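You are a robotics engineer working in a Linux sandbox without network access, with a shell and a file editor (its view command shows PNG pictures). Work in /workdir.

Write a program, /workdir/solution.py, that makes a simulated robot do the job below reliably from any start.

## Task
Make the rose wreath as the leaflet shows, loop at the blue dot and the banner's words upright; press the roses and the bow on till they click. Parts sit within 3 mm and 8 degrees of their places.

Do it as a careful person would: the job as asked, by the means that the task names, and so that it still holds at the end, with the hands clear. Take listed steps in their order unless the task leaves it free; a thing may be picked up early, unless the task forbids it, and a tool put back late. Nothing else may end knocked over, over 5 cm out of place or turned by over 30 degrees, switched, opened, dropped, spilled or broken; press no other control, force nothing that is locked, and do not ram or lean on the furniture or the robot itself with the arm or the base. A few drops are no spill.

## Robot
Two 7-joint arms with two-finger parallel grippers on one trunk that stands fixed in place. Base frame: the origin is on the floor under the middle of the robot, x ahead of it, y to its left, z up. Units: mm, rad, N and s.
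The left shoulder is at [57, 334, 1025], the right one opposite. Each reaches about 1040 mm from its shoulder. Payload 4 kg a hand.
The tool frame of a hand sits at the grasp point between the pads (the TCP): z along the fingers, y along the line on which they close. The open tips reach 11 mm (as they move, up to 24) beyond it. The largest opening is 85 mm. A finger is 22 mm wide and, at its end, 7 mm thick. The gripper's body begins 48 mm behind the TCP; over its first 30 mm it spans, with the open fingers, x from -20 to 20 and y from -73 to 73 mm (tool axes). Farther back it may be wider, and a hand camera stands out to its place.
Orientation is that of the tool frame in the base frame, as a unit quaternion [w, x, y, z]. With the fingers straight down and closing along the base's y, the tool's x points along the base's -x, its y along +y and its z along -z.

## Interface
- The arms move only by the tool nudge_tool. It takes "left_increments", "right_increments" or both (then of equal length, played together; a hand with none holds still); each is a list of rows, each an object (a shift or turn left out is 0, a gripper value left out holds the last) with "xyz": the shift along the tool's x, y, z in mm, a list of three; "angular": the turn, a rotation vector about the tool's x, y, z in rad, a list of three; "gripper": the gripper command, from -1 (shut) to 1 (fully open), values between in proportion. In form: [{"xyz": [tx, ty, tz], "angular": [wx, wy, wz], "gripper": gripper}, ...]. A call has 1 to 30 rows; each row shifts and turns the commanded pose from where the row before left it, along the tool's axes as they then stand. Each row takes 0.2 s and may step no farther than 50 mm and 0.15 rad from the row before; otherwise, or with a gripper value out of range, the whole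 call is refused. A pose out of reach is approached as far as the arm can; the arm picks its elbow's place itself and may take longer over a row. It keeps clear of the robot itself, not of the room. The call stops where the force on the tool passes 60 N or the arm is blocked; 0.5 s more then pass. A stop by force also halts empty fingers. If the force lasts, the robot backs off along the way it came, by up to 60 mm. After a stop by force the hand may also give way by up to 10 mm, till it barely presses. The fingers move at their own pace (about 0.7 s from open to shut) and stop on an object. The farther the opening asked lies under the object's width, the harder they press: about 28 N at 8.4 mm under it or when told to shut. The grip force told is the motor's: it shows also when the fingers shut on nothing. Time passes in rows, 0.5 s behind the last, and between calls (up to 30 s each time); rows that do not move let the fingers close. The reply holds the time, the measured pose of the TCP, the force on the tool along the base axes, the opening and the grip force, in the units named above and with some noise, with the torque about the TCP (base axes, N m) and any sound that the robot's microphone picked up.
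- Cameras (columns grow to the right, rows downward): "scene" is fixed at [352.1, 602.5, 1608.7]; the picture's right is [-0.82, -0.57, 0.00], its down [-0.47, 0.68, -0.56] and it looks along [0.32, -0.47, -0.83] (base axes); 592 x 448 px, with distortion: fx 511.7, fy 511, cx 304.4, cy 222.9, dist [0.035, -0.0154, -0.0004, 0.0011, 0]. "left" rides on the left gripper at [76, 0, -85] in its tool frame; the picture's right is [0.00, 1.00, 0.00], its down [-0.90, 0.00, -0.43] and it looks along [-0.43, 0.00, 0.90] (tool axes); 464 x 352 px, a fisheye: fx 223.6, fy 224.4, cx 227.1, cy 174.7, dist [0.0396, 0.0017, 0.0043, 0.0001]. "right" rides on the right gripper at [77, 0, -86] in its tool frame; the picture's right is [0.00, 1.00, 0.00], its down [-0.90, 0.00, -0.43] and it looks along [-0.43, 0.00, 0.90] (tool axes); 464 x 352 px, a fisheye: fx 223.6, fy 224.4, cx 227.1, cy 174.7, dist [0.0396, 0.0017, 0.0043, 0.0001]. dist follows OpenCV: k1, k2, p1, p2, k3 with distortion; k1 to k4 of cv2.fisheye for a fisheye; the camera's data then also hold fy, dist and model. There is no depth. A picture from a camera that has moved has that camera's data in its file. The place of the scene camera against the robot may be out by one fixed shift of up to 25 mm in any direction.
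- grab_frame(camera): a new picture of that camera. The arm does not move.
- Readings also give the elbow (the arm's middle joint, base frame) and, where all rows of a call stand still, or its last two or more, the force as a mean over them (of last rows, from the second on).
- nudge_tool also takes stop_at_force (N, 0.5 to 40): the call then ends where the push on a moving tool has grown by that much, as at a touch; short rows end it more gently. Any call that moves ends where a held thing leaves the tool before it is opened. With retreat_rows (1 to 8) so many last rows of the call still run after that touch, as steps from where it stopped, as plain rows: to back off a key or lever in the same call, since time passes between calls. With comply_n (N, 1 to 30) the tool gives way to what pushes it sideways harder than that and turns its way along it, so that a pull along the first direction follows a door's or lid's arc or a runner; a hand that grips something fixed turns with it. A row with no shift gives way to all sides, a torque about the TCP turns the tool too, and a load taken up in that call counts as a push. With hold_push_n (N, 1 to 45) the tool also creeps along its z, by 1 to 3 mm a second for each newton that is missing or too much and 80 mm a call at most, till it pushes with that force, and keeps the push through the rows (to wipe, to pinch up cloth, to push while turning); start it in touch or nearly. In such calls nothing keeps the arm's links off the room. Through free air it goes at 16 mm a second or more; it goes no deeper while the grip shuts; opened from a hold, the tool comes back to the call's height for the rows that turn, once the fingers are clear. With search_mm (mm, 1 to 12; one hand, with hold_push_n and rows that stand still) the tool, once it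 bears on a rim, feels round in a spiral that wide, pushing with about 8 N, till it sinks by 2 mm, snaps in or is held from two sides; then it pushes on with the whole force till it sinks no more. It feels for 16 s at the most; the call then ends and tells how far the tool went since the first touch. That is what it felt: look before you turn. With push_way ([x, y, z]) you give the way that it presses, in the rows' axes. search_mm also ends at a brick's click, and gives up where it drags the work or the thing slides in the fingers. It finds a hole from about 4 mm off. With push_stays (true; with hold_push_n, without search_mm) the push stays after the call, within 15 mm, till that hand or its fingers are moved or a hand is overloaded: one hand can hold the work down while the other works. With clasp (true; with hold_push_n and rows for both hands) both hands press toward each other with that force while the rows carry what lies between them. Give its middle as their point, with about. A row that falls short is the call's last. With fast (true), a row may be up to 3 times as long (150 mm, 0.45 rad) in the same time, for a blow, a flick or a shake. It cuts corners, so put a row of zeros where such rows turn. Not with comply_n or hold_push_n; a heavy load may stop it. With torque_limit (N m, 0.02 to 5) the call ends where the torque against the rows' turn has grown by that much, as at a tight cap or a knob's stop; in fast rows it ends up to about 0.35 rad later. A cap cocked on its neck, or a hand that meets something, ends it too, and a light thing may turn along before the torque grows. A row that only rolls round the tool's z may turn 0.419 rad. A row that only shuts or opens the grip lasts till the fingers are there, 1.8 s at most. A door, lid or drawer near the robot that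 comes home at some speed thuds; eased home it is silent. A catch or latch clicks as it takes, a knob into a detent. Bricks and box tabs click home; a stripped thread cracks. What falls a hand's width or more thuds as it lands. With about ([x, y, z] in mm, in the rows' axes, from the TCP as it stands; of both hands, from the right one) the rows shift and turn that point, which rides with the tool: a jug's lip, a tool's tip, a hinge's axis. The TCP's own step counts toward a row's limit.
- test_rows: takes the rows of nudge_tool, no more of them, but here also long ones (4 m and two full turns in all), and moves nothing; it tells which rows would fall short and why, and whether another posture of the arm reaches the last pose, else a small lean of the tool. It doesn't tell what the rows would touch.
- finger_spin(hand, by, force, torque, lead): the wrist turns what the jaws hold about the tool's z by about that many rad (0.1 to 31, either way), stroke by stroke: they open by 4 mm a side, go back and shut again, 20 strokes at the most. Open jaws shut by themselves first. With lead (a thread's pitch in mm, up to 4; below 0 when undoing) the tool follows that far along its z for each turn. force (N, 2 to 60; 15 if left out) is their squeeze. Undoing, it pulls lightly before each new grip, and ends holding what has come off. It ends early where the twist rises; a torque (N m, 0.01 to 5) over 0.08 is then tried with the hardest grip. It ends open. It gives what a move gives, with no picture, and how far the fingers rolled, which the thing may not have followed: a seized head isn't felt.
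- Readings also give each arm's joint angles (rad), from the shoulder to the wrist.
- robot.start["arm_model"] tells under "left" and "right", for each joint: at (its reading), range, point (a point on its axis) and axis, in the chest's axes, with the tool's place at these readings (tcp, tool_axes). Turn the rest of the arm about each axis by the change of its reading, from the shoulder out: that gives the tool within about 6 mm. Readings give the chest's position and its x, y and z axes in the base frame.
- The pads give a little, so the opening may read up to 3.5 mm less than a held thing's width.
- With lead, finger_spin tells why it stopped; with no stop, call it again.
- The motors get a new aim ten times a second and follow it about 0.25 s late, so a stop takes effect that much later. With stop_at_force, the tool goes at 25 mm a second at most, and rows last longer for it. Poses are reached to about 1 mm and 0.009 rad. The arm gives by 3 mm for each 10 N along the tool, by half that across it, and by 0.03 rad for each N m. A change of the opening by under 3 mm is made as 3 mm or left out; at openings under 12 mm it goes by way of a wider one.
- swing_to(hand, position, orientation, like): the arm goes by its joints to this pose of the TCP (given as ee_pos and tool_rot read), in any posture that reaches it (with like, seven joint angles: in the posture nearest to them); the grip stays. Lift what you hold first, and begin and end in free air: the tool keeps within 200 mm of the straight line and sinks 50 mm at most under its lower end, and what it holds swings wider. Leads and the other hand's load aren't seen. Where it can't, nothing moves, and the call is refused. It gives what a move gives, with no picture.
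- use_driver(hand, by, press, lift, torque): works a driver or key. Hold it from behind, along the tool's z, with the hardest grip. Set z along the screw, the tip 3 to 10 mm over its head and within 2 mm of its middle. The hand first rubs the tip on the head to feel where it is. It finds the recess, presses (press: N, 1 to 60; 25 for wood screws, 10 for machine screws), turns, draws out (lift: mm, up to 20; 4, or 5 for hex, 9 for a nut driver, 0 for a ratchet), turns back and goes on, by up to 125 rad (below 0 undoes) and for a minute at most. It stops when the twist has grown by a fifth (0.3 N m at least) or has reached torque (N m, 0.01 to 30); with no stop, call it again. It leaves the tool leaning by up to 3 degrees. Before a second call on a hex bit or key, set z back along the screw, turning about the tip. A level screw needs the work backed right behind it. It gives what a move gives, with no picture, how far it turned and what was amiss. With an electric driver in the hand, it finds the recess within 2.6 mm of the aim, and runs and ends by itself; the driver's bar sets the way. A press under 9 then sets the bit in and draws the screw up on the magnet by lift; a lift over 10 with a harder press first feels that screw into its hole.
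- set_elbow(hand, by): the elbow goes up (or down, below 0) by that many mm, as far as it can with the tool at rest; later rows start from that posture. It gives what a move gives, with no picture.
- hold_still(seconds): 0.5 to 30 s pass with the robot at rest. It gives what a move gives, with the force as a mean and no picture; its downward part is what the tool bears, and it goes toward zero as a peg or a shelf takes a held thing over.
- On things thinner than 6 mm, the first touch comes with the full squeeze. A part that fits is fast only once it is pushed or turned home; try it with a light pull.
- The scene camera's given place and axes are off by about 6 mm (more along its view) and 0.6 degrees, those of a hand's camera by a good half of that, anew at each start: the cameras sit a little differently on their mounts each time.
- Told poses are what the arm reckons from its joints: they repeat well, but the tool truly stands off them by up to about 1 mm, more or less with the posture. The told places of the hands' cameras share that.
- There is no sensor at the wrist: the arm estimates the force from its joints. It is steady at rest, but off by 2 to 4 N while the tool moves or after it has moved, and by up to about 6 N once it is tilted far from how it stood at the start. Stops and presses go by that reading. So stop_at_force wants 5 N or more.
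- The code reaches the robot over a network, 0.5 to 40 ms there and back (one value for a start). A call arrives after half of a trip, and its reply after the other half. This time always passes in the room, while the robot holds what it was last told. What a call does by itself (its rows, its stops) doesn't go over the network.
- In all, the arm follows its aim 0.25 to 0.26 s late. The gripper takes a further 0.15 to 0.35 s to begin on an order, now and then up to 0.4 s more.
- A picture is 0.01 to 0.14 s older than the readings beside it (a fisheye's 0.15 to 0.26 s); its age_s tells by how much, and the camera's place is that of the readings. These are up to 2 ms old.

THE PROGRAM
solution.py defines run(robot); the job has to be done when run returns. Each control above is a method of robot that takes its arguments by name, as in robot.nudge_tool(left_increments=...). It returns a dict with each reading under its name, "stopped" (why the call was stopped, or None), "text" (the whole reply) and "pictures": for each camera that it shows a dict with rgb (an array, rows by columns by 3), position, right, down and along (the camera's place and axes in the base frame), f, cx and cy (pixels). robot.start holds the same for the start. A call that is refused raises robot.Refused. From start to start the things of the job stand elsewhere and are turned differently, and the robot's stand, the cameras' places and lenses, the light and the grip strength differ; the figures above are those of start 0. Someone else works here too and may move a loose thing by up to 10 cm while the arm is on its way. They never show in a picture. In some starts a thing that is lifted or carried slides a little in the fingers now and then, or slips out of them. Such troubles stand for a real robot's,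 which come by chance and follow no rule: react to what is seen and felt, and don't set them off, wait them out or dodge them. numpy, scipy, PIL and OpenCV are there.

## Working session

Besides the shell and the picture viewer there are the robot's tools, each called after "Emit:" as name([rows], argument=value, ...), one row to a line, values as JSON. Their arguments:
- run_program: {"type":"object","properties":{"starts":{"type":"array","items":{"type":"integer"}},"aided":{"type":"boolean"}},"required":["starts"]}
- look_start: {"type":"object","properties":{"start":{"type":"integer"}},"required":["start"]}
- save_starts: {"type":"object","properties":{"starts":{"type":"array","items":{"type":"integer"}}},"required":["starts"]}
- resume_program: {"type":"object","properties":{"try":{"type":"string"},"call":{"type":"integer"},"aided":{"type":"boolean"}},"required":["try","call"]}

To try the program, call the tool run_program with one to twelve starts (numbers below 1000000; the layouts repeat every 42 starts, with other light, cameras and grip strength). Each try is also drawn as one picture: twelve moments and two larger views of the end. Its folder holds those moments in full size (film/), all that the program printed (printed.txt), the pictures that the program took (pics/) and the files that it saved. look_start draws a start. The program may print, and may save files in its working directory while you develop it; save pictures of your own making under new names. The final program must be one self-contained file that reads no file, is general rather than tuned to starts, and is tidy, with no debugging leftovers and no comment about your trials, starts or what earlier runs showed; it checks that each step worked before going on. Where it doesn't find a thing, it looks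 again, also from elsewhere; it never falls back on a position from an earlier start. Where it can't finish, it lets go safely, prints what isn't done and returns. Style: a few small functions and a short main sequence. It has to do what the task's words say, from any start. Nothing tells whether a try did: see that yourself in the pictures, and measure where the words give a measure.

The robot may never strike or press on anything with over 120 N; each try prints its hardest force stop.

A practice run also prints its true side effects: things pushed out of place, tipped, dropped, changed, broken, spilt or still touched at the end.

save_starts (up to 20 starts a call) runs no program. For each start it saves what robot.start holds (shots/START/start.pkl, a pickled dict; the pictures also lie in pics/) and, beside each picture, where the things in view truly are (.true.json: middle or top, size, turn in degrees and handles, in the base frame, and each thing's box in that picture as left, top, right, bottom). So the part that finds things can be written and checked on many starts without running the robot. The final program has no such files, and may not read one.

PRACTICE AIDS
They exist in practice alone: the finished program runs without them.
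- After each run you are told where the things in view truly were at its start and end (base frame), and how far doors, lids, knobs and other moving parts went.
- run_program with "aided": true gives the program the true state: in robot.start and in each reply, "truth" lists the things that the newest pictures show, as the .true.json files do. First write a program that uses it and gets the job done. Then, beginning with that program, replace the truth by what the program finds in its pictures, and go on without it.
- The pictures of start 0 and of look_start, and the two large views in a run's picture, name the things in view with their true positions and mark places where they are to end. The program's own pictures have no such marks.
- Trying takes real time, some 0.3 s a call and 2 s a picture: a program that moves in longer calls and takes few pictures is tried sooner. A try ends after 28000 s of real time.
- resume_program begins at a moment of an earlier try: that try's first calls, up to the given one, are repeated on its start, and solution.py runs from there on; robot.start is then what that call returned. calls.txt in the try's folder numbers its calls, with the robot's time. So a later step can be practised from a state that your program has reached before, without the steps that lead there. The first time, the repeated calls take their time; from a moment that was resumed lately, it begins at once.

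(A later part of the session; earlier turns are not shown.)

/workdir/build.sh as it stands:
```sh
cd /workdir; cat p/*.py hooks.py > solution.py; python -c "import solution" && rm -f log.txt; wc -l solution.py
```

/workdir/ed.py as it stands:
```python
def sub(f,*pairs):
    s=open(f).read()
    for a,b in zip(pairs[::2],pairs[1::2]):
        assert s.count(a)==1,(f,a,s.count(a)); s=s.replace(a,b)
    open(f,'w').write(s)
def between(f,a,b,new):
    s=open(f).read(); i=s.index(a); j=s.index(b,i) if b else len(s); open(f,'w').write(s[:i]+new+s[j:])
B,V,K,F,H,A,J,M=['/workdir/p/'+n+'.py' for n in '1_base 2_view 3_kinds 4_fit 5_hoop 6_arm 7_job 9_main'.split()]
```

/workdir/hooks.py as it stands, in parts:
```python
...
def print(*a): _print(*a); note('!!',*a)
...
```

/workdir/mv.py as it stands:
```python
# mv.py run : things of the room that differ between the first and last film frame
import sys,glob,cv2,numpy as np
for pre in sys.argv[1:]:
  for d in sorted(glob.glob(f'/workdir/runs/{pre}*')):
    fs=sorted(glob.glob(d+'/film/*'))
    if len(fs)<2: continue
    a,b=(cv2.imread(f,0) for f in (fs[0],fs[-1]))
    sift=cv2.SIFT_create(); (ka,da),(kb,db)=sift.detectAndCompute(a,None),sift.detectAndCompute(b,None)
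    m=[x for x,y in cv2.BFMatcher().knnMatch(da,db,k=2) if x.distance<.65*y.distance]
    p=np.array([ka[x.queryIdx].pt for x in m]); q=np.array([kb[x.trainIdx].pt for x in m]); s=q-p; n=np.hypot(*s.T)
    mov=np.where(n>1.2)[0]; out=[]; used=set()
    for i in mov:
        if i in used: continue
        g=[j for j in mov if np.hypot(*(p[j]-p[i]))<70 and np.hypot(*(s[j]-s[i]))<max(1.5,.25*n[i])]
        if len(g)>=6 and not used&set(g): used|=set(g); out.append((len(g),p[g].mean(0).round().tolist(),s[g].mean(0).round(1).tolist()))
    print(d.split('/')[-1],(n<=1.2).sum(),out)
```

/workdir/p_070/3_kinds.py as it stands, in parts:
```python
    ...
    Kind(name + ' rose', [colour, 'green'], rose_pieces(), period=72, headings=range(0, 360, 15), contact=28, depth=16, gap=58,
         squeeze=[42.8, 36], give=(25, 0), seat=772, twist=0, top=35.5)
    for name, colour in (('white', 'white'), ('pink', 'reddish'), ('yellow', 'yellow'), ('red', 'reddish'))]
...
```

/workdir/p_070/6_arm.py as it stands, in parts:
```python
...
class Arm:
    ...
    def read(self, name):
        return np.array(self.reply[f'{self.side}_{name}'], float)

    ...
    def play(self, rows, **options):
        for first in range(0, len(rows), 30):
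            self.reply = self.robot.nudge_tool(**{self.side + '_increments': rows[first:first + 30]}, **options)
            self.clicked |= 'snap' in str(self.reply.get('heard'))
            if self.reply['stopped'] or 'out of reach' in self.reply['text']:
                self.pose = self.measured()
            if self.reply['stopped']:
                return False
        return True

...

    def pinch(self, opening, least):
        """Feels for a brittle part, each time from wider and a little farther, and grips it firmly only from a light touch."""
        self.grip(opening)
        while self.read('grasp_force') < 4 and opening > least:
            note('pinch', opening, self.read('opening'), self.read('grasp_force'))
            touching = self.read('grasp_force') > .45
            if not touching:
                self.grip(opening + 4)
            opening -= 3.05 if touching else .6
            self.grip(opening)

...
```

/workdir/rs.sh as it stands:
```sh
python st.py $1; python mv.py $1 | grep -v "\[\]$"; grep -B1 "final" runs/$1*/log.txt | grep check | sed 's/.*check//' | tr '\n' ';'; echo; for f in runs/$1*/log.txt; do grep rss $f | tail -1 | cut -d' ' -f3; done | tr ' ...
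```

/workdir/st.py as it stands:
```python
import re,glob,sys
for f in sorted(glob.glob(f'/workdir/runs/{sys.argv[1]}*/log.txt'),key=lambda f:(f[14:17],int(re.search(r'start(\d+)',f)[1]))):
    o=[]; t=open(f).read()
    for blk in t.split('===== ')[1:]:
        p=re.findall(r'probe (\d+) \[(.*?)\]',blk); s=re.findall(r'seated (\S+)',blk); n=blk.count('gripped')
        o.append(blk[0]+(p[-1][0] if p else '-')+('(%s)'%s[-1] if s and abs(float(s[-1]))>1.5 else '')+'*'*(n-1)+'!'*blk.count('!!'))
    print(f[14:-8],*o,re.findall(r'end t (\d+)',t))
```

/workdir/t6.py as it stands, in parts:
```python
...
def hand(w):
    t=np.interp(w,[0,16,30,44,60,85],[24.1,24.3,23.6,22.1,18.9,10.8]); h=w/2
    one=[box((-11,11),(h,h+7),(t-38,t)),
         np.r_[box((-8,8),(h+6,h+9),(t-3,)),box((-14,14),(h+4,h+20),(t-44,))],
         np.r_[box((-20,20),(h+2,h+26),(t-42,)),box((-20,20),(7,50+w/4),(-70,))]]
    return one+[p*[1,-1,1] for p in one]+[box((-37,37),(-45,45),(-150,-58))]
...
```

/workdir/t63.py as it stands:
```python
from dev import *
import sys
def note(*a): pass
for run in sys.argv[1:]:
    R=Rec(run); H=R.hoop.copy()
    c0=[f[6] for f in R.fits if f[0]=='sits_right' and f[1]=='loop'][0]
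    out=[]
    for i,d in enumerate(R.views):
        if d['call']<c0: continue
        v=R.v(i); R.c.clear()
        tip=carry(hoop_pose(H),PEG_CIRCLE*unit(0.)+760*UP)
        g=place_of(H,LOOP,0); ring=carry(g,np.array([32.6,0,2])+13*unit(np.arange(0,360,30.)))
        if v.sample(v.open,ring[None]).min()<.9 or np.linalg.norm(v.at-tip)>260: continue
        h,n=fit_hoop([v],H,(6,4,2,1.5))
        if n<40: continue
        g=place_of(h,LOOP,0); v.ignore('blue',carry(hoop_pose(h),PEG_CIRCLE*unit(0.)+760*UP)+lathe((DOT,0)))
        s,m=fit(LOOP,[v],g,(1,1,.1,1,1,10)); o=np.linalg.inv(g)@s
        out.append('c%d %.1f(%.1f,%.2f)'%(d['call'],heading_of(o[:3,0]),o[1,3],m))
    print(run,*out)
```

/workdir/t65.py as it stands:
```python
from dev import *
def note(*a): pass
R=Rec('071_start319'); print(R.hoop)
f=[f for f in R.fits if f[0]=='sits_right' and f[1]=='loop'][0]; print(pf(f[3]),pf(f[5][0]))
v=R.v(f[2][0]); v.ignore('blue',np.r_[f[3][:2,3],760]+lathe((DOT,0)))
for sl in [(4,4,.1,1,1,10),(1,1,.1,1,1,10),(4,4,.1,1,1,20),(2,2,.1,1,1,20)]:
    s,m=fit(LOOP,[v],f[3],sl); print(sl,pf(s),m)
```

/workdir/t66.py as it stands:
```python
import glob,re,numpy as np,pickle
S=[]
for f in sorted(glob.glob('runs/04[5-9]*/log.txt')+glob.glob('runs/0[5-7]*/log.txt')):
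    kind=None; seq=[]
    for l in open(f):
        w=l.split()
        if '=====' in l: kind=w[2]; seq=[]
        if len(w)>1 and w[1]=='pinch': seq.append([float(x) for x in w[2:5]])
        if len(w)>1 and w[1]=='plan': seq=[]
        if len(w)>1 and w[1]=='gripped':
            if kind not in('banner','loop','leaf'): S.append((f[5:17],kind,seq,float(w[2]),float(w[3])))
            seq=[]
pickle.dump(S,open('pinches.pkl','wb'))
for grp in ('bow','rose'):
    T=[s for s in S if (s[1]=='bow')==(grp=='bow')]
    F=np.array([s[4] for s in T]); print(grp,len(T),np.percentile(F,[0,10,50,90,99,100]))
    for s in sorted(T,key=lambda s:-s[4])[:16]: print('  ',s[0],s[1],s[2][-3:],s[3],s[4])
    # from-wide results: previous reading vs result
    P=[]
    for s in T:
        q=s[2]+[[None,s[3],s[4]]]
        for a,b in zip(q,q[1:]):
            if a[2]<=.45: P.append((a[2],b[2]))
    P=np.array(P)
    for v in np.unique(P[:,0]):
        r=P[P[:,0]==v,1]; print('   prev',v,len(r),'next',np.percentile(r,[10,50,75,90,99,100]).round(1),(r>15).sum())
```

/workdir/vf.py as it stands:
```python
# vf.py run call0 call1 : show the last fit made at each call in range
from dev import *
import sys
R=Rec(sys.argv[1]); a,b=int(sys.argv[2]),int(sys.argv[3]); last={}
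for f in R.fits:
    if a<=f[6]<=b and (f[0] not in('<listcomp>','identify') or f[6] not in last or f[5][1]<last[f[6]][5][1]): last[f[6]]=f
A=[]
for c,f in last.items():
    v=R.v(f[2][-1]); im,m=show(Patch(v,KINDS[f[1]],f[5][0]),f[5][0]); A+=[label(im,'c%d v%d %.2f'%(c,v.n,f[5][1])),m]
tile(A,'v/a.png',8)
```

```bash
cd /workdir && python t63.py 073_start319; sed -i 's/071_start319/073_start319/' t65.py; python t65.py;  grep -E "^c([5-9][0-9]|1[0-3][0-9]) (hoop|peg)" runs/073_start319/log.txt; python vf.py 073_start319 90 106
```

```text
073_start319 c106 2.9(0.2,0.20) c111 2.5(0.0,0.04) c119 2.8(0.0,0.05) c124 3.5(-0.1,0.07) c126 3.5(-0.1,0.07) c128 2.8(-0.0,0.05) c141 2.1(0.4,0.10) c145 2.4(0.3,0.10) c225 2.3(0.0,0.06) c227 2.2(-0.1,0.03) c257 2.3(-0.1,0.07) c262 2.4(-0.4,0.10) c264 2.6(-0.5,0.10) c266 2.0(-0.1,0.08) c273 1.5(-0.1,0.11) c280 2.5(0.3,0.13) c282 2.7(-0.0,0.04) c284 2.1(0.1,0.24) c298 3.2(0.0,0.24) c300 3.2(0.0,0.25) c302 3.2(0.1,0.24) c305 2.9(0.1,0.11) c330 2.0(-0.0,0.05) c339 2.7(-0.2,0.10) c368 2.5(0.0,0.06) c432 2.1(0.5,0.07) c435 3.0(0.1,0.07) c495 2.8(0.3,0.10) c523 2.3(0.0,0.03) c526 2.0(-0.0,0.05) c622 2.9(-0.0,0.06) c647 2.9(0.0,0.28) c656 3.8(0.1,0.14)
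[ 560.74 -131.69   94.63]
<551.8 -38.5 760.0|96 0.0 0.0> <551.9 -40.2 760.0|96 0.1 -0.0>
(4, 4, 0.1, 1, 1, 10) <551.9 -40.2 760.0|96 0.1 -0.0> 0.17193946
(1, 1, 0.1, 1, 1, 10) <551.8 -39.5 760.0|96 0.5 0.0> 0.18189968
(4, 4, 0.1, 1, 1, 20) <552.0 -40.2 760.0|96 0.1 0.0> 0.17318514
(2, 2, 0.1, 1, 1, 20) <551.9 -39.9 760.0|96 0.3 0.0> 0.17459632
c68 hoop [24] [562.4 -131.2 95.8] 182
c90 hoop [29] [561.2 -130.8 95.9] 98
c90 peg [0.0 0.8 0.0] 1.82 [-0.4 -4.6 16.8]
c119 hoop [34] [562.3 -131.8 95.5] 176
c119 peg [-0.5 1.0 0.0] 0.28 [6.6 1.0 15.8]
```

View /workdir/v/a.png

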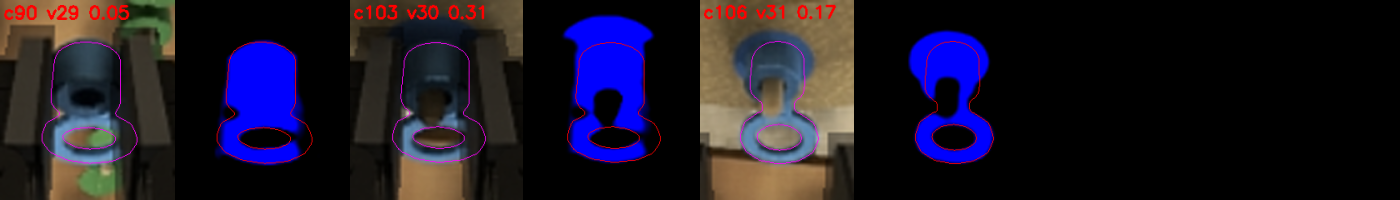

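```bash
cd /workdir && cat > e1.py <<'E'
from ed import *
sub(A,"self.read('grasp_force') > .45","self.read('grasp_force') > .75","3.05 if touching else .6","3.05 if touching else .3",
'''            self.clicked |= 'snap' in str(self.reply.get('heard'))
''','''            self.clicked |= 'snap' in str(self.reply.get('heard'))
            if 'crack' in str(self.reply.get('heard')):
                print(f'Something has cracked in the {self.side} hand.')
''')
sub(K,'squeeze=[42.8, 36]','squeeze=[43.4, 36]')
E
python e1.py && sh build.sh; grep -n "squeeze" p/7_job.py | cut -c1-170
```

```text
1691 solution.py
200:    def __init__(self, gap, squeeze, options):
201:        self.gap, self.squeeze = gap, squeeze
208:    def grip(spot, heading, tilt, lean=0, aside=0, depth=kind.depth, opening=kind.squeeze[-1] + 2):
215:    holds = [Hold(kind.gap, kind.squeeze, usual)]
232:def squeezed(kind, held):
288:    lift = np.maximum(0, floor - np.minimum(lowest_tip(tools, hold.squeeze[-1]), lowest_tip(tools, hold.gap)))
290:    held = squeezed(kind, np.linalg.inv(tools) @ part)
471:    arm.pinch(hold.squeeze[0], hold.squeeze[-1])
475:    arm.held, arm.taken_from = squeezed(kind, np.linalg.inv(arm.measured()) @ part[None])[0], part
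554:            down = raised(down, max(0, floor - lowest_tip(down, kind.squeeze[-1])))
```

Emit:
run_program(starts=[330,331,333,334,336,337,338,339])

```text
start 330: the program ran to its end; ended at 862 s after 627 calls; force stops 0; side effects: none; picture: runs/074_start330/film.png
truly, at the start (base frame, mm): wreath hoop middle [651.0, 64.0, 765.0], turned -85.0 degrees; greeting banner middle [742.0, 349.0, 769.0], turned -92.0 degrees; hanging loop middle [645.0, 263.0, 769.0], turned 178.0 degrees; leaf pair middle [535.0, 448.0, 768.0], turned -92.0 degrees; leaf pair middle [532.0, 356.0, 768.0], turned -92.0 degrees; leaf pair middle [529.0, 264.0, 768.0], turned -92.0 degrees; leaf pair middle [593.0, 446.0, 768.0], turned -92.0 degrees; leaf pair middle [590.0, 354.0, 768.0], turned -92.0 degrees; leaf pair middle [587.0, 262.0, 768.0], turned -92.0 degrees; leaf pair middle [651.0, 444.0, 768.0], turned -92.0 degrees; leaf pair middle [648.0, 352.0, 768.0], turned -92.0 degrees; wreath rose middle [631.0, -256.0, 774.0], turned 55.0 degrees; wreath rose middle [571.0, -153.0, 774.0], turned -90.0 degrees; wreath rose middle [784.0, -260.0, 774.0], turned 5.0 degrees; wreath rose middle [480.0, -356.0, 768.0], turned -64.0 degrees; wreath rose middle [645.0, -362.0, 774.0], turned 46.0 degrees
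truly, at the end (base frame, mm): wreath hoop middle [617.0, 61.0, 765.0], turned -86.0 degrees; greeting banner middle [633.0, 62.0, 761.0], turned -85.0 degrees; hanging loop middle [728.0, 70.0, 765.0], turned -86.0 degrees; leaf pair middle [693.0, 7.0, 767.0], turned -15.0 degrees; leaf pair middle [577.0, -22.0, 767.0], turned -96.0 degrees; leaf pair middle [641.0, -29.0, 767.0], turned -55.0 degrees; leaf pair middle [564.0, 138.0, 767.0], turned -36.0 degrees; leaf pair middle [683.0, 126.0, 767.0], turned -116.0 degrees; leaf pair middle [532.0, 22.0, 767.0], turned -135.0 degrees; wreath rose middle [683.0, 126.0, 789.0], turned -39.0 degrees; wreath rose middle [626.0, 154.0, 789.0], turned -83.0 degrees; wreath rose middle [564.0, 138.0, 789.0], turned 43.0 degrees; wreath rose middle [640.0, -29.0, 789.0], turned -4.0 degrees; wreath rose middle [532.0, 23.0, 789.0], turned 89.0 degrees; wreath rose middle [577.0, -23.0, 789.0], turned -77.0 degrees; wreath rose middle [527.0, 86.0, 789.0], turned -35.0 degrees

start 331: the program ran to its end; ended at 1156 s after 808 calls; force stops 0; side effects: none; picture: runs/074_start331/film.png
truly, at the start (base frame, mm): wreath hoop middle [603.0, -47.0, 765.0], turned -99.0 degrees; greeting banner middle [683.0, 256.0, 769.0], turned -90.0 degrees; hanging loop middle [589.0, 166.0, 769.0], turned -180.0 degrees; leaf pair middle [472.0, 347.0, 768.0], turned -90.0 degrees; leaf pair middle [473.0, 255.0, 768.0], turned -90.0 degrees; leaf pair middle [473.0, 163.0, 768.0], turned -90.0 degrees; leaf pair middle [530.0, 347.0, 768.0], turned -90.0 degrees; leaf pair middle [531.0, 255.0, 768.0], turned -90.0 degrees; leaf pair middle [531.0, 163.0, 768.0], turned -90.0 degrees; leaf pair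 middle [588.0, 347.0, 768.0], turned -90.0 degrees; leaf pair middle [589.0, 255.0, 768.0], turned -90.0 degrees; wreath rose middle [561.0, -345.0, 774.0], turned -117.0 degrees; wreath rose middle [428.0, -274.0, 765.0], turned -96.0 degrees; wreath rose middle [721.0, -386.0, 774.0], turned 82.0 degrees; wreath rose middle [429.0, -447.0, 765.0], turned -68.0 degrees; wreath rose middle [646.0, -425.0, 774.0], turned 33.0 degrees
truly, at the end (base frame, mm): wreath hoop middle [603.0, -46.0, 765.0], turned -98.0 degrees; greeting banner middle [619.0, -47.0, 761.0], turned -98.0 degrees; hanging loop middle [713.0, -61.0, 765.0], turned -98.0 degrees; leaf pair middle [606.0, -139.0, 767.0], turned -68.0 degrees; leaf pair middle [545.0, -118.0, 767.0], turned -108.0 degrees; leaf pair middle [632.0, 42.0, 767.0], turned -88.0 degrees; leaf pair middle [569.0, 41.0, 767.0], turned -48.0 degrees; leaf pair middle [682.0, 3.0, 767.0], turned -127.0 degrees; leaf pair middle [521.0, -1.0, 767.0], turned -8.0 degrees; leaf pair middle [665.0, -115.0, 767.0], turned -28.0 degrees; leaf pair middle [512.0, -65.0, 767.0], turned -148.0 degrees; wreath rose middle [682.0, 3.0, 789.0], turned -91.0 degrees; wreath rose middle [512.0, -65.0, 789.0], turned -54.0 degrees; wreath rose middle [665.0, -115.0, 789.0], turned 105.0 degrees; wreath rose middle [606.0, -139.0, 789.0], turned 67.0 degrees; wreath rose middle [632.0, 43.0, 789.0], turned 72.0 degrees

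start 333: the program ran to its end; ended at 955 s after 701 calls; force stops 0; side effects: none; picture: runs/074_start333/film.png
truly, at the start (base frame, mm): wreath hoop middle [721.0, -35.0, 765.0], turned -90.0 degrees; greeting banner middle [785.0, 255.0, 769.0], turned -90.0 degrees; hanging loop middle [691.0, 166.0, 769.0], turned 180.0 degrees; leaf pair middle [575.0, 347.0, 768.0], turned -90.0 degrees; leaf pair middle [575.0, 255.0, 768.0], turned -90.0 degrees; leaf pair middle [575.0, 163.0, 768.0], turned -90.0 degrees; leaf pair middle [633.0, 347.0, 768.0], turned -90.0 degrees; leaf pair middle [633.0, 255.0, 768.0], turned -90.0 degrees; leaf pair middle [633.0, 163.0, 768.0], turned -90.0 degrees; leaf pair middle [691.0, 347.0, 768.0], turned -90.0 degrees; leaf pair middle [691.0, 255.0, 768.0], turned -90.0 degrees; wreath rose middle [701.0, -376.0, 774.0], turned 94.0 degrees; wreath rose middle [625.0, -269.0, 774.0], turned -119.0 degrees; wreath rose middle [844.0, -394.0, 774.0], turned 20.0 degrees; wreath rose middle [535.0, -496.0, 765.0], turned 103.0 degrees; wreath rose middle [708.0, -463.0, 774.0], turned -2.0 degrees
truly, at the end (base frame, mm): wreath hoop middle [615.0, -48.0, 765.0], turned -92.0 degrees; greeting banner middle [631.0, -48.0, 761.0], turned -92.0 degrees; hanging loop middle [727.0, -52.0, 765.0], turned -92.0 degrees; leaf pair middle [527.0, -77.0, 767.0], turned -141.0 degrees; leaf pair middle [572.0, 34.0, 767.0], turned -42.0 degrees; leaf pair middle [629.0, -140.0, 767.0], turned -61.0 degrees; leaf pair middle [635.0, 43.0, 767.0], turned -81.0 degrees; leaf pair middle [688.0, 9.0, 767.0], turned -122.0 degrees; leaf pair middle [529.0, -13.0, 767.0], turned 179.0 degrees; leaf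 pair middle [685.0, -110.0, 767.0], turned -22.0 degrees; leaf pair middle [566.0, -127.0, 767.0], turned -102.0 degrees; wreath rose middle [689.0, 9.0, 789.0], turned 130.0 degrees; wreath rose middle [634.0, 43.0, 789.0], turned -104.0 degrees; wreath rose middle [685.0, -110.0, 789.0], turned 37.0 degrees; wreath rose middle [629.0, -140.0, 789.0], turned 158.0 degrees; wreath rose middle [527.0, -77.0, 789.0], turned 37.0 degrees

start 334: the program ran to its end; ended at 1232 s after 858 calls; force stops 0; side effects: none; picture: runs/074_start334/film.png
truly, at the start (base frame, mm): wreath hoop middle [675.0, -32.0, 765.0], turned -91.0 degrees; greeting banner middle [735.0, 255.0, 769.0], turned -90.0 degrees; hanging loop middle [641.0, 166.0, 769.0], turned 180.0 degrees; leaf pair middle [525.0, 347.0, 768.0], turned -90.0 degrees; leaf pair middle [525.0, 255.0, 768.0], turned -90.0 degrees; leaf pair middle [525.0, 163.0, 768.0], turned -90.0 degrees; leaf pair middle [583.0, 347.0, 768.0], turned -90.0 degrees; leaf pair middle [583.0, 255.0, 768.0], turned -90.0 degrees; leaf pair middle [583.0, 163.0, 768.0], turned -90.0 degrees; leaf pair middle [641.0, 347.0, 768.0], turned -90.0 degrees; leaf pair middle [641.0, 255.0, 768.0], turned -90.0 degrees; wreath rose middle [599.0, -367.0, 774.0], turned -155.0 degrees; wreath rose middle [533.0, -188.0, 765.0], turned 132.0 degrees; wreath rose middle [735.0, -368.0, 774.0], turned -93.0 degrees; wreath rose middle [516.0, -384.0, 774.0], turned 70.0 degrees; wreath rose middle [643.0, -511.0, 765.0], turned -175.0 degrees
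truly, at the end (base frame, mm): wreath hoop middle [616.0, -32.0, 765.0], turned -93.0 degrees; greeting banner middle [632.0, -32.0, 761.0], turned -92.0 degrees; hanging loop middle [727.0, -37.0, 765.0], turned -93.0 degrees; leaf pair middle [573.0, 51.0, 767.0], turned -42.0 degrees; leaf pair middle [565.0, -110.0, 767.0], turned -103.0 degrees; leaf pair middle [527.0, -60.0, 767.0], turned -142.0 degrees; leaf pair middle [530.0, 4.0, 767.0], turned 177.0 degrees; leaf pair middle [628.0, -124.0, 767.0], turned -62.0 degrees; leaf pair middle [684.0, -95.0, 767.0], turned -22.0 degrees; leaf pair middle [636.0, 59.0, 767.0], turned -82.0 degrees; leaf pair middle [690.0, 25.0, 767.0], turned -123.0 degrees; wreath rose middle [690.0, 24.0, 789.0], turned 141.0 degrees; wreath rose middle [527.0, -60.0, 789.0], turned 108.0 degrees; wreath rose middle [573.0, 51.0, 789.0], turned -62.0 degrees; wreath rose middle [628.0, -124.0, 789.0], turned 74.0 degrees; wreath rose middle [636.0, 59.0, 789.0], turned -102.0 degrees
Peg 0: the left arm was stopped: stopped in row 3 (left hand): the held thing left the tool; the commanded pose is now the measured one.

start 336: the program ran to its end; ended at 999 s after 709 calls; force stops 0; side effects: none; picture: runs/074_start336/film.png
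truly, at the start (base frame, mm): wreath hoop middle [693.0, 67.0, 765.0], turned -90.0 degrees; greeting banner middle [790.0, 344.0, 769.0], turned -93.0 degrees; hanging loop middle [691.0, 260.0, 769.0], turned 177.0 degrees; leaf pair middle [585.0, 447.0, 768.0], turned -93.0 degrees; leaf pair middle [580.0, 355.0, 768.0], turned -93.0 degrees; leaf pair middle [575.0, 263.0, 768.0], turned -93.0 degrees; leaf pair middle [643.0, 444.0, 768.0], turned -93.0 degrees; leaf pair middle [638.0, 352.0, 768.0], turned -93.0 degrees; leaf pair middle [633.0, 260.0, 768.0], turned -93.0 degrees; leaf pair middle [701.0, 441.0, 768.0], turned -93.0 degrees; leaf pair middle [696.0, 349.0, 768.0], turned -93.0 degrees; wreath rose middle [674.0, -269.0, 774.0], turned 123.0 degrees; wreath rose middle [574.0, -117.0, 774.0], turned 135.0 degrees; wreath rose middle [833.0, -239.0, 774.0], turned 122.0 degrees; wreath rose middle [586.0, -329.0, 774.0], turned -95.0 degrees; wreath rose middle [662.0, -356.0, 774.0], turned -17.0 degrees
truly, at the end (base frame, mm): wreath hoop middle [611.0, 73.0, 765.0], turned -90.0 degrees; greeting banner middle [627.0, 74.0, 761.0], turned -90.0 degrees; hanging loop middle [722.0, 74.0, 765.0], turned -90.0 degrees; leaf pair middle [564.0, -7.0, 767.0], turned -99.0 degrees; leaf pair middle [524.0, 105.0, 767.0], turned 0.0 degrees; leaf pair middle [626.0, 165.0, 767.0], turned 98.0 degrees; leaf pair middle [627.0, -18.0, 767.0], turned -60.0 degrees; leaf pair middle [564.0, 154.0, 767.0], turned -40.0 degrees; leaf pair middle [524.0, 42.0, 767.0], turned -139.0 degrees; leaf pair middle [682.0, 134.0, 767.0], turned -120.0 degrees; leaf pair middle [682.0, 14.0, 767.0], turned -18.0 degrees; wreath rose middle [682.0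, 133.0, 789.0], turned 24.0 degrees; wreath rose middle [627.0, 165.0, 789.0], turned -7.0 degrees; wreath rose middle [682.0, 14.0, 789.0], turned 141.0 degrees; wreath rose middle [627.0, -18.0, 789.0], turned -38.0 degrees; wreath rose middle [524.0, 41.0, 789.0], turned 27.0 degrees
Peg 0: the right arm was stopped: stopped in row 7 (right hand): the held thing left the tool; the commanded pose is now the measured one.

start 337: the program ran to its end; ended at 1010 s after 721 calls; force stops 0; side effects: none; picture: runs/074_start337/film.png
truly, at the start (base frame, mm): wreath hoop middle [534.0, -44.0, 765.0], turned -81.0 degrees; greeting banner middle [635.0, 255.0, 769.0], turned -90.0 degrees; hanging loop middle [541.0, 166.0, 769.0], turned 180.0 degrees; leaf pair middle [425.0, 347.0, 768.0], turned -90.0 degrees; leaf pair middle [425.0, 255.0, 768.0], turned -90.0 degrees; leaf pair middle [425.0, 163.0, 768.0], turned -90.0 degrees; leaf pair middle [483.0, 347.0, 768.0], turned -90.0 degrees; leaf pair middle [483.0, 255.0, 768.0], turned -90.0 degrees; leaf pair middle [483.0, 163.0, 768.0], turned -90.0 degrees; leaf pair middle [541.0, 347.0, 768.0], turned -90.0 degrees; leaf pair middle [541.0, 255.0, 768.0], turned -90.0 degrees; wreath rose middle [541.0, -321.0, 774.0], turned 150.0 degrees; wreath rose middle [377.0, -233.0, 765.0], turned -80.0 degrees; wreath rose middle [640.0, -372.0, 774.0], turned 114.0 degrees; wreath rose middle [391.0, -501.0, 765.0], turned 138.0 degrees; wreath rose middle [533.0, -412.0, 774.0], turned 114.0 degrees
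truly, at the end (base frame, mm): wreath hoop middle [463.0, -35.0, 765.0], turned -82.0 degrees; greeting banner middle [479.0, -33.0, 761.0], turned -82.0 degrees; hanging loop middle [573.0, -19.0, 765.0], turned -82.0 degrees; leaf pair middle [406.0, 39.0, 767.0], turned -32.0 degrees; leaf pair middle [381.0, -79.0, 767.0], turned -132.0 degrees; leaf pair middle [542.0, -83.0, 767.0], turned -12.0 degrees; leaf pair middle [372.0, -15.0, 767.0], turned -172.0 degrees; leaf pair middle [525.0, 35.0, 767.0], turned -112.0 degrees; leaf pair middle [466.0, 59.0, 767.0], turned -71.0 degrees; leaf pair middle [492.0, -123.0, 767.0], turned -52.0 degrees; leaf pair middle [429.0, -121.0, 767.0], turned -91.0 degrees; wreath rose middle [525.0, 34.0, 789.0], turned -178.0 degrees; wreath rose middle [381.0, -78.0, 789.0], turned -53.0 degrees; wreath rose middle [542.0, -84.0, 789.0], turned 134.0 degrees; wreath rose middle [492.0, -123.0, 789.0], turned -177.0 degrees; wreath rose middle [466.0, 58.0, 789.0], turned 162.0 degrees

start 338: the program ran to its end; ended at 1058 s after 767 calls; force stops 0; side effects: none; picture: runs/074_start338/film.png
truly, at the start (base frame, mm): wreath hoop middle [519.0, -136.0, 765.0], turned -93.0 degrees; greeting banner middle [649.0, 158.0, 769.0], turned -88.0 degrees; hanging loop middle [557.0, 66.0, 769.0], turned -178.0 degrees; leaf pair middle [436.0, 244.0, 768.0], turned -88.0 degrees; leaf pair middle [439.0, 152.0, 768.0], turned -88.0 degrees; leaf pair middle [441.0, 60.0, 768.0], turned -88.0 degrees; leaf pair middle [494.0, 246.0, 768.0], turned -88.0 degrees; leaf pair middle [497.0, 154.0, 768.0], turned -88.0 degrees; leaf pair middle [499.0, 62.0, 768.0], turned -88.0 degrees;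 leaf pair middle [552.0, 247.0, 768.0], turned -88.0 degrees; leaf pair middle [555.0, 155.0, 768.0], turned -88.0 degrees; wreath rose middle [559.0, -482.0, 774.0], turned -108.0 degrees; wreath rose middle [402.0, -351.0, 774.0], turned 127.0 degrees; wreath rose middle [594.0, -383.0, 774.0], turned 169.0 degrees; wreath rose middle [399.0, -509.0, 774.0], turned 176.0 degrees; wreath rose middle [533.0, -570.0, 774.0], turned -132.0 degrees
truly, at the end (base frame, mm): wreath hoop middle [520.0, -134.0, 765.0], turned -93.0 degrees; greeting banner middle [537.0, -134.0, 761.0], turned -93.0 degrees; hanging loop middle [631.0, -141.0, 765.0], turned -94.0 degrees; leaf pair middle [478.0, -50.0, 767.0], turned -43.0 degrees; leaf pair middle [531.0, -226.0, 767.0], turned -63.0 degrees; leaf pair middle [587.0, -197.0, 767.0], turned -23.0 degrees; leaf pair middle [594.0, -78.0, 767.0], turned -123.0 degrees; leaf pair middle [541.0, -44.0, 767.0], turned -83.0 degrees; leaf pair middle [435.0, -97.0, 767.0], turned 177.0 degrees; leaf pair middle [469.0, -212.0, 767.0], turned -104.0 degrees; leaf pair middle [431.0, -161.0, 767.0], turned -144.0 degrees; wreath rose middle [469.0, -212.0, 789.0], turned -68.0 degrees; wreath rose middle [431.0, -161.0, 789.0], turned 152.0 degrees; wreath rose middle [587.0, -198.0, 789.0], turned -177.0 degrees; wreath rose middle [531.0, -226.0, 789.0], turned -129.0 degrees; wreath rose middle [541.0, -44.0, 789.0], turned -73.0 degrees

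start 339: the program ran to its end; ended at 1021 s after 713 calls; force stops 0; side effects: none; picture: runs/074_start339/film.png
truly, at the start (base frame, mm): wreath hoop middle [659.0, 62.0, 765.0], turned -89.0 degrees; greeting banner middle [735.0, 355.0, 769.0], turned -90.0 degrees; hanging loop middle [641.0, 266.0, 769.0], turned 180.0 degrees; leaf pair middle [525.0, 447.0, 768.0], turned -90.0 degrees; leaf pair middle [525.0, 355.0, 768.0], turned -90.0 degrees; leaf pair middle [525.0, 263.0, 768.0], turned -90.0 degrees; leaf pair middle [583.0, 447.0, 768.0], turned -90.0 degrees; leaf pair middle [583.0, 355.0, 768.0], turned -90.0 degrees; leaf pair middle [583.0, 263.0, 768.0], turned -90.0 degrees; leaf pair middle [641.0, 447.0, 768.0], turned -90.0 degrees; leaf pair middle [641.0, 355.0, 768.0], turned -90.0 degrees; wreath rose middle [645.0, -245.0, 774.0], turned -90.0 degrees; wreath rose middle [526.0, -107.0, 774.0], turned 78.0 degrees; wreath rose middle [817.0, -225.0, 765.0], turned -64.0 degrees; wreath rose middle [585.0, -400.0, 765.0], turned -175.0 degrees; wreath rose middle [652.0, -374.0, 774.0], turned 83.0 degrees
truly, at the end (base frame, mm): wreath hoop middle [615.0, 65.0, 765.0], turned -88.0 degrees; greeting banner middle [631.0, 66.0, 761.0], turned -88.0 degrees; hanging loop middle [727.0, 69.0, 765.0], turned -88.0 degrees; leaf pair middle [566.0, 144.0, 767.0], turned -38.0 degrees; leaf pair middle [628.0, 157.0, 767.0], turned 102.0 degrees; leaf pair middle [688.0, 8.0, 767.0], turned -18.0 degrees; leaf pair middle [634.0, -26.0, 767.0], turned -58.0 degrees; leaf pair middle [529.0, 31.0, 767.0], turned -138.0 degrees; leaf pair middle [572.0, -17.0, 767.0], turned -98.0 degrees; leaf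 pair middle [684.0, 127.0, 767.0], turned -118.0 degrees; wreath rose middle [684.0, 127.0, 789.0], turned -176.0 degrees; wreath rose middle [628.0, 157.0, 789.0], turned 27.0 degrees; wreath rose middle [688.0, 7.0, 789.0], turned -39.0 degrees; wreath rose middle [634.0, -26.0, 789.0], turned -82.0 degrees; wreath rose middle [529.0, 30.0, 789.0], turned 116.0 degrees; wreath rose middle [571.0, -17.0, 789.0], turned -77.0 degrees
```

```bash
cd /workdir && sh rs.sh 074; sed -i "s#glob.glob('runs/04\[5-9\]\*/log.txt')+glob.glob('runs/0\[5-7\]\*/log.txt')#glob.glob('runs/07[4-9]*/log.txt')+glob.glob('runs/08*/log.txt')#; s/a\[2\]<=.45/a[2]<=.75/" t66.py; python t66.py; head -30 runs/074_start337/log.txt | grep -v view | cut -c1-150; grep -n "hoop" runs/074_start337/log.txt | awk '{print $1,$(NF-3),$(NF-2),$(NF-1),$NF}' | tr '\n' ';' | cut -c1-1500
```

```text
074_start330 b0 l0 l0 l0 l0 l0 l0 l0 l0 l0 w0 w0 p0 p0 y0 y0 r0 r0 b0 ['862']
074_start331 b0 l0 l0 l0 l0 l4 l0 l0 l0 l0 w0 w0 p0 p0** y0 y0 r0 r0** b0* ['1156']
074_start333 b0 l0 l0 l0 l0 l0 l0 l0 l5 l0 w0 w0 p0 p0 y0 y0 r0 r0* b0 ['955']
074_start334 b0 l0*! l0 l0 l0 l0 l0 l5 l0 l0 w4 w0 p4* p2* y0 y0** r0 r0 b0 ['1232']
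074_start336 b0 l0 l0 l5 l0 l0 l0 l0 l0 l0 w0 w0 p0 p0 y0 y0 r0 r0 b4*! ['998']
074_start337 b4 l0 l0 l0 l0 l0 l0 l0 l0 l0 w0 w0 p0 p0* y0 y0 r0 r0* b0 ['1009']
074_start338 b0 l0 l0 l0 l0 l0 l0 l0 l0 l0 w0* w0 p0 p0 y0 y0 r0 r0 b3* ['1058']
074_start339 b0 l0 l0 l0 l0 l0 l0 l0 l0 l5 w0 w0 p0 p0 y0 y0* r0 r0* b0 ['1020']
 <-0.0 0.2 1.5|0.0 -0.0 -0.1> 0.04; <0.4 0.0 1.5|-0.6 -0.1 0.3> 0.05; <-0.2 0.5 1.5|-0.5 -0.3 -0.1> 0.03; <-0.1 0.6 1.5|0.6 -0.1 -0.0> 0.04; <0.1 0.1 1.5|-1.9 0.1 -0.0> 0.04; <1.3 0.8 1.5|-0.4 -0.2 -0.0> 0.05; <-0.1 -0.1 1.5|-0.4 -0.2 0.0> 0.06; <0.2 0.2 1.5|0.1 0.1 -0.0> 0.04;
209 236 235 233 211 233 222 236 bow 11 [ 6.5   8.9  11.6  13.9  14.44 14.5 ]
   074_start331 bow [[16.4, 16.8, 0.1], [16.1, 16.0, 0.3], [15.8, 16.0, 0.9]] 15.6 14.5
   074_start334 bow [[16.4, 16.6, 0.1], [16.1, 16.6, 0.3], [15.8, 16.6, 1.1]] 15.8 13.9
   074_start338 bow [[16.1, 16.0, 0.4], [15.8, 16.0, 0.2], [15.5, 16.0, 2.5]] 16.0 12.9
   074_start330 bow [[16.1, 16.0, 0.1], [15.8, 16.4, 0.1], [15.5, 16.0, 1.6]] 15.6 12.3
   074_start331 bow [[60.8, 60.8, 0.1], [60.5, 60.8, 0.0], [60.2, 60.4, 0.8]] 59.6 12.3
   074_start338 bow [[16.7, 17.2, 0.1], [16.4, 16.4, 0.2], [16.1, 16.8, 1.2]] 16.4 11.6
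   074_start339 bow [[16.4, 15.8, 0.3], [16.1, 16.5, 0.6], [15.8, 16.5, 2.8]] 15.8 11.4
   074_start333 bow [[17.0, 17.2, 0.0], [16.7, 17.2, 0.0], [16.4, 16.4, 1.5]] 16.4 9.7
   074_start337 bow [[17.0, 17.2, 0.0], [16.7, 17.2, 0.1], [16.4, 16.8, 1.8]] 16.8 9.6
   074_start336 bow [[17.0, 17.2, 0.1], [16.7, 17.2, 0.0], [16.4, 16.7, 1.1]] 16.5 8.9
   074_start336 bow [[17.3, 17.2, 0.3], [17.0, 17.2, 0.1], [16.7, 16.7, 1.0]] 16.5 6.5
   prev 0.0 59 next [0.  0.1 0.1 0.3 1.3 1.5] 0
   prev 0.1 59 next [0.  0.1 0.1 0.3 1.7 1.8] 0
   prev 0.2 9 next [0.  0.2 0.4 1.5 2.4 2.5] 0
   prev 0.3 7 next [0.1 0.4 0.8 1.  1.1 1.1] 0
   prev 0.4 5 next [0.1 0.2 0.3 0.5 0.6 0.6] 0
   prev 0.5 1 next [0.1 0.1 0.1 0.1 0.1 0.1] 0
   prev 0.6 2 next [0.4 1.4 2.1 2.5 2.8 2.8] 0
   prev 0.7 1 next [0. 0. 0. 0. 0. 0.] 0
rose 78 [ 4.5    7.04   8.95  10.6   13.684 14.3  ]
   074_start331 white [[43.1, 43.2, 0.7], [42.8, 43.6, 0.5], [42.5, 43.2, 2.1]] 42.4 14.3
   074_start331 pink [[42.8, 43.2, 0.7], [42.5, 43.2, 0.4], [42.2, 42.8, 1.7]] 42.0 13.5
   074_start331 yellow [[42.8, 43.2, 0.1], [42.5, 43.2, 0.0], [42.2, 42.8, 1.4]] 42.0 13.1
   074_start331 pink [[42.5, 42.8, 0.6], [42.2, 42.8, 0.6], [41.9, 42.8, 2.6]] 42.0 12.5
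   074_start339 yellow [[43.1, 43.6, 0.1], [42.8, 42.9, 0.1], [42.5, 43.6, 1.2]] 42.9 12.4
   074_start338 pink [[41.9, 42.0, 0.1], [41.6, 42.0, 0.5], [41.3, 42.0, 2.4]] 41.2 11.1
   074_start338 pink [[41.9, 42.0, 0.0], [41.6, 42.0, 0.0], [41.3, 42.0, 1.5]] 41.2 10.8
   074_start337 white [[43.1, 43.5, 0.3], [42.8, 43.5, 0.6], [42.5, 43.5, 1.2]] 42.8 10.6
   074_start338 white [[43.1, 43.7, 0.3], [42.8, 43.7, 0.1], [42.5, 43.3, 1.9]] 42.4 10.6
   074_start337 yellow [[43.1, 43.5, 0.4], [42.8, 43.5, 0.3], [42.5, 43.5, 1.6]] 42.8 10.5
   074_start334 white [[42.2, 42.5, 0.0], [41.9, 42.5, 0.0], [41.6, 42.1, 1.2]] 41.8 10.4
   074_start334 yellow [[42.2, 42.5, 0.7], [41.9, 42.5, 0.6], [41.6, 42.1, 1.3]] 41.8 10.4
   074_start337 red [[41.9, 42.0, 0.2], [41.6, 42.0, 0.1], [41.3, 42.0, 1.8]] 41.1 10.3
   074_start338 yellow [[42.5, 43.3, 0.7], [42.2, 43.3, 0.7], [41.9, 42.8, 1.7]] 42.4 10.3
   074_start338 white [[43.1, 43.7, 0.0], [42.8, 43.7, 0.0], [42.5, 43.3, 0.8]] 42.8 10.2
   074_start330 yellow [[41.9, 42.1, 0.0], [41.6, 42.1, 0.0], [41.3, 42.1, 1.5]] 41.3 10.1
   prev 0.0 109 next [0.  0.1 0.8 1.2 1.6 1.7] 0
   prev 0.1 103 next [0.  0.1 0.7 1.4 1.9 2.3] 0
   prev 0.2 24 next [0.  0.1 0.9 1.2 1.5 1.6] 0
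   prev 0.3 12 next [0.  0.1 0.4 1.5 1.6 1.6] 0
   prev 0.4 8 next [0.  0.2 0.5 1.2 1.7 1.7] 0
   prev 0.5 13 next [0.  0.3 1.6 2.3 2.4 2.4] 0
   prev 0.6 11 next [0.2 0.5 1.  1.3 2.5 2.6] 0
   prev 0.7 9 next [0.2 0.5 0.7 1.5 1.7 1.7] 0
c1 swung [-0.5 0.5 -0.9 1.5 0.4 1.3 2.4]
c3 swung [-0.5 0.5 -0.9 1.5 0.4 1.3 2.4]
c22 hoop [2, 3, 4, 5, 6, 7, 8] [528.9 -43.5 4.0 9.6 3.0 -1.3 -0.8 -1.6 7.4] 378
c24 hoop [9] [522.7 -32.8 1.0] 5
c24 hoop [9] [463.2 -37.8 8.8] 298
c39 hoop [10, 11, 12, 13, 14, 15, 16] [462.1 -39.2 8.6 4.2 0.9 -2.3 0.0 -0.9 -0.1] 2066
12:c22 -0.8 -1.6 7.4] 378;14:c24 [522.7 -32.8 1.0] 5;15:c24 [463.2 -37.8 8.8] 298;23:c39 0.0 -0.9 -0.1] 2066;31:c54 -0.1 -0.4 0.4] 1988;47:c74 [462.2 -38.9 8.0] 185;69:c105 [461.0 -37.4 7.9] 135;88:c124 [460.6 -37.1 7.9] 83;109:c146 [460.9 -36.5 7.8] 47;130:c166 [460.8 -37.4 7.9] 106;151:c188 [460.5 -36.7 7.8] 112;172:c210 [460.1 -36.6 7.5] 121;193:c232 [462.2 -36.4 7.9] 110;214:c256 [462.6 -35.8 7.6] 115;235:c276 [462.6 -35.7 7.8] 115;268:c323 [462.1 -33.8 7.4] 120;296:c356 [462.4 -36.1 8.0] 131;326:c396 [461.8 -33.9 7.2] 146;371:c461 [462.2 -35.3 7.7] 90;397:c492 [462.1 -35.6 7.6] 90;424:c527 [462.6 -35.4 7.7] 84;454:c567 [462.8 -35.8 7.5] 142;504:c646 [463.2 -36.2 7.2] 61;539:c699 [462.1 -35.6 8.8] 97;551:c717 [462.6 -34.9 7.5] 129;552:c717 [462.6 -34.9 7.4] 129;554:c719 [462.8 -35.0 9.0] 89;
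```

```bash
cd /workdir && cat > e1.py <<'E'
from ed import *
sub(A,"touching = self.read('grasp_force') > .75","touching = self.touching()",
'''    def pinch(self, opening, least):''','''    def touching(self):
        """Whether the fingers bear on something; a faint force has to last over some more readings."""
        forces = [self.read('grasp_force')]
        while .25 < np.mean(forces) < 1 and len(forces) < 4:
            self.play([{}])
            forces.append(self.read('grasp_force'))
        if len(forces) > 1: note('faint', *forces)
        return np.median(forces) > .3

    def pinch(self, opening, least):''')
E
python e1.py && sh build.sh
```

```text
1700 solution.py
```

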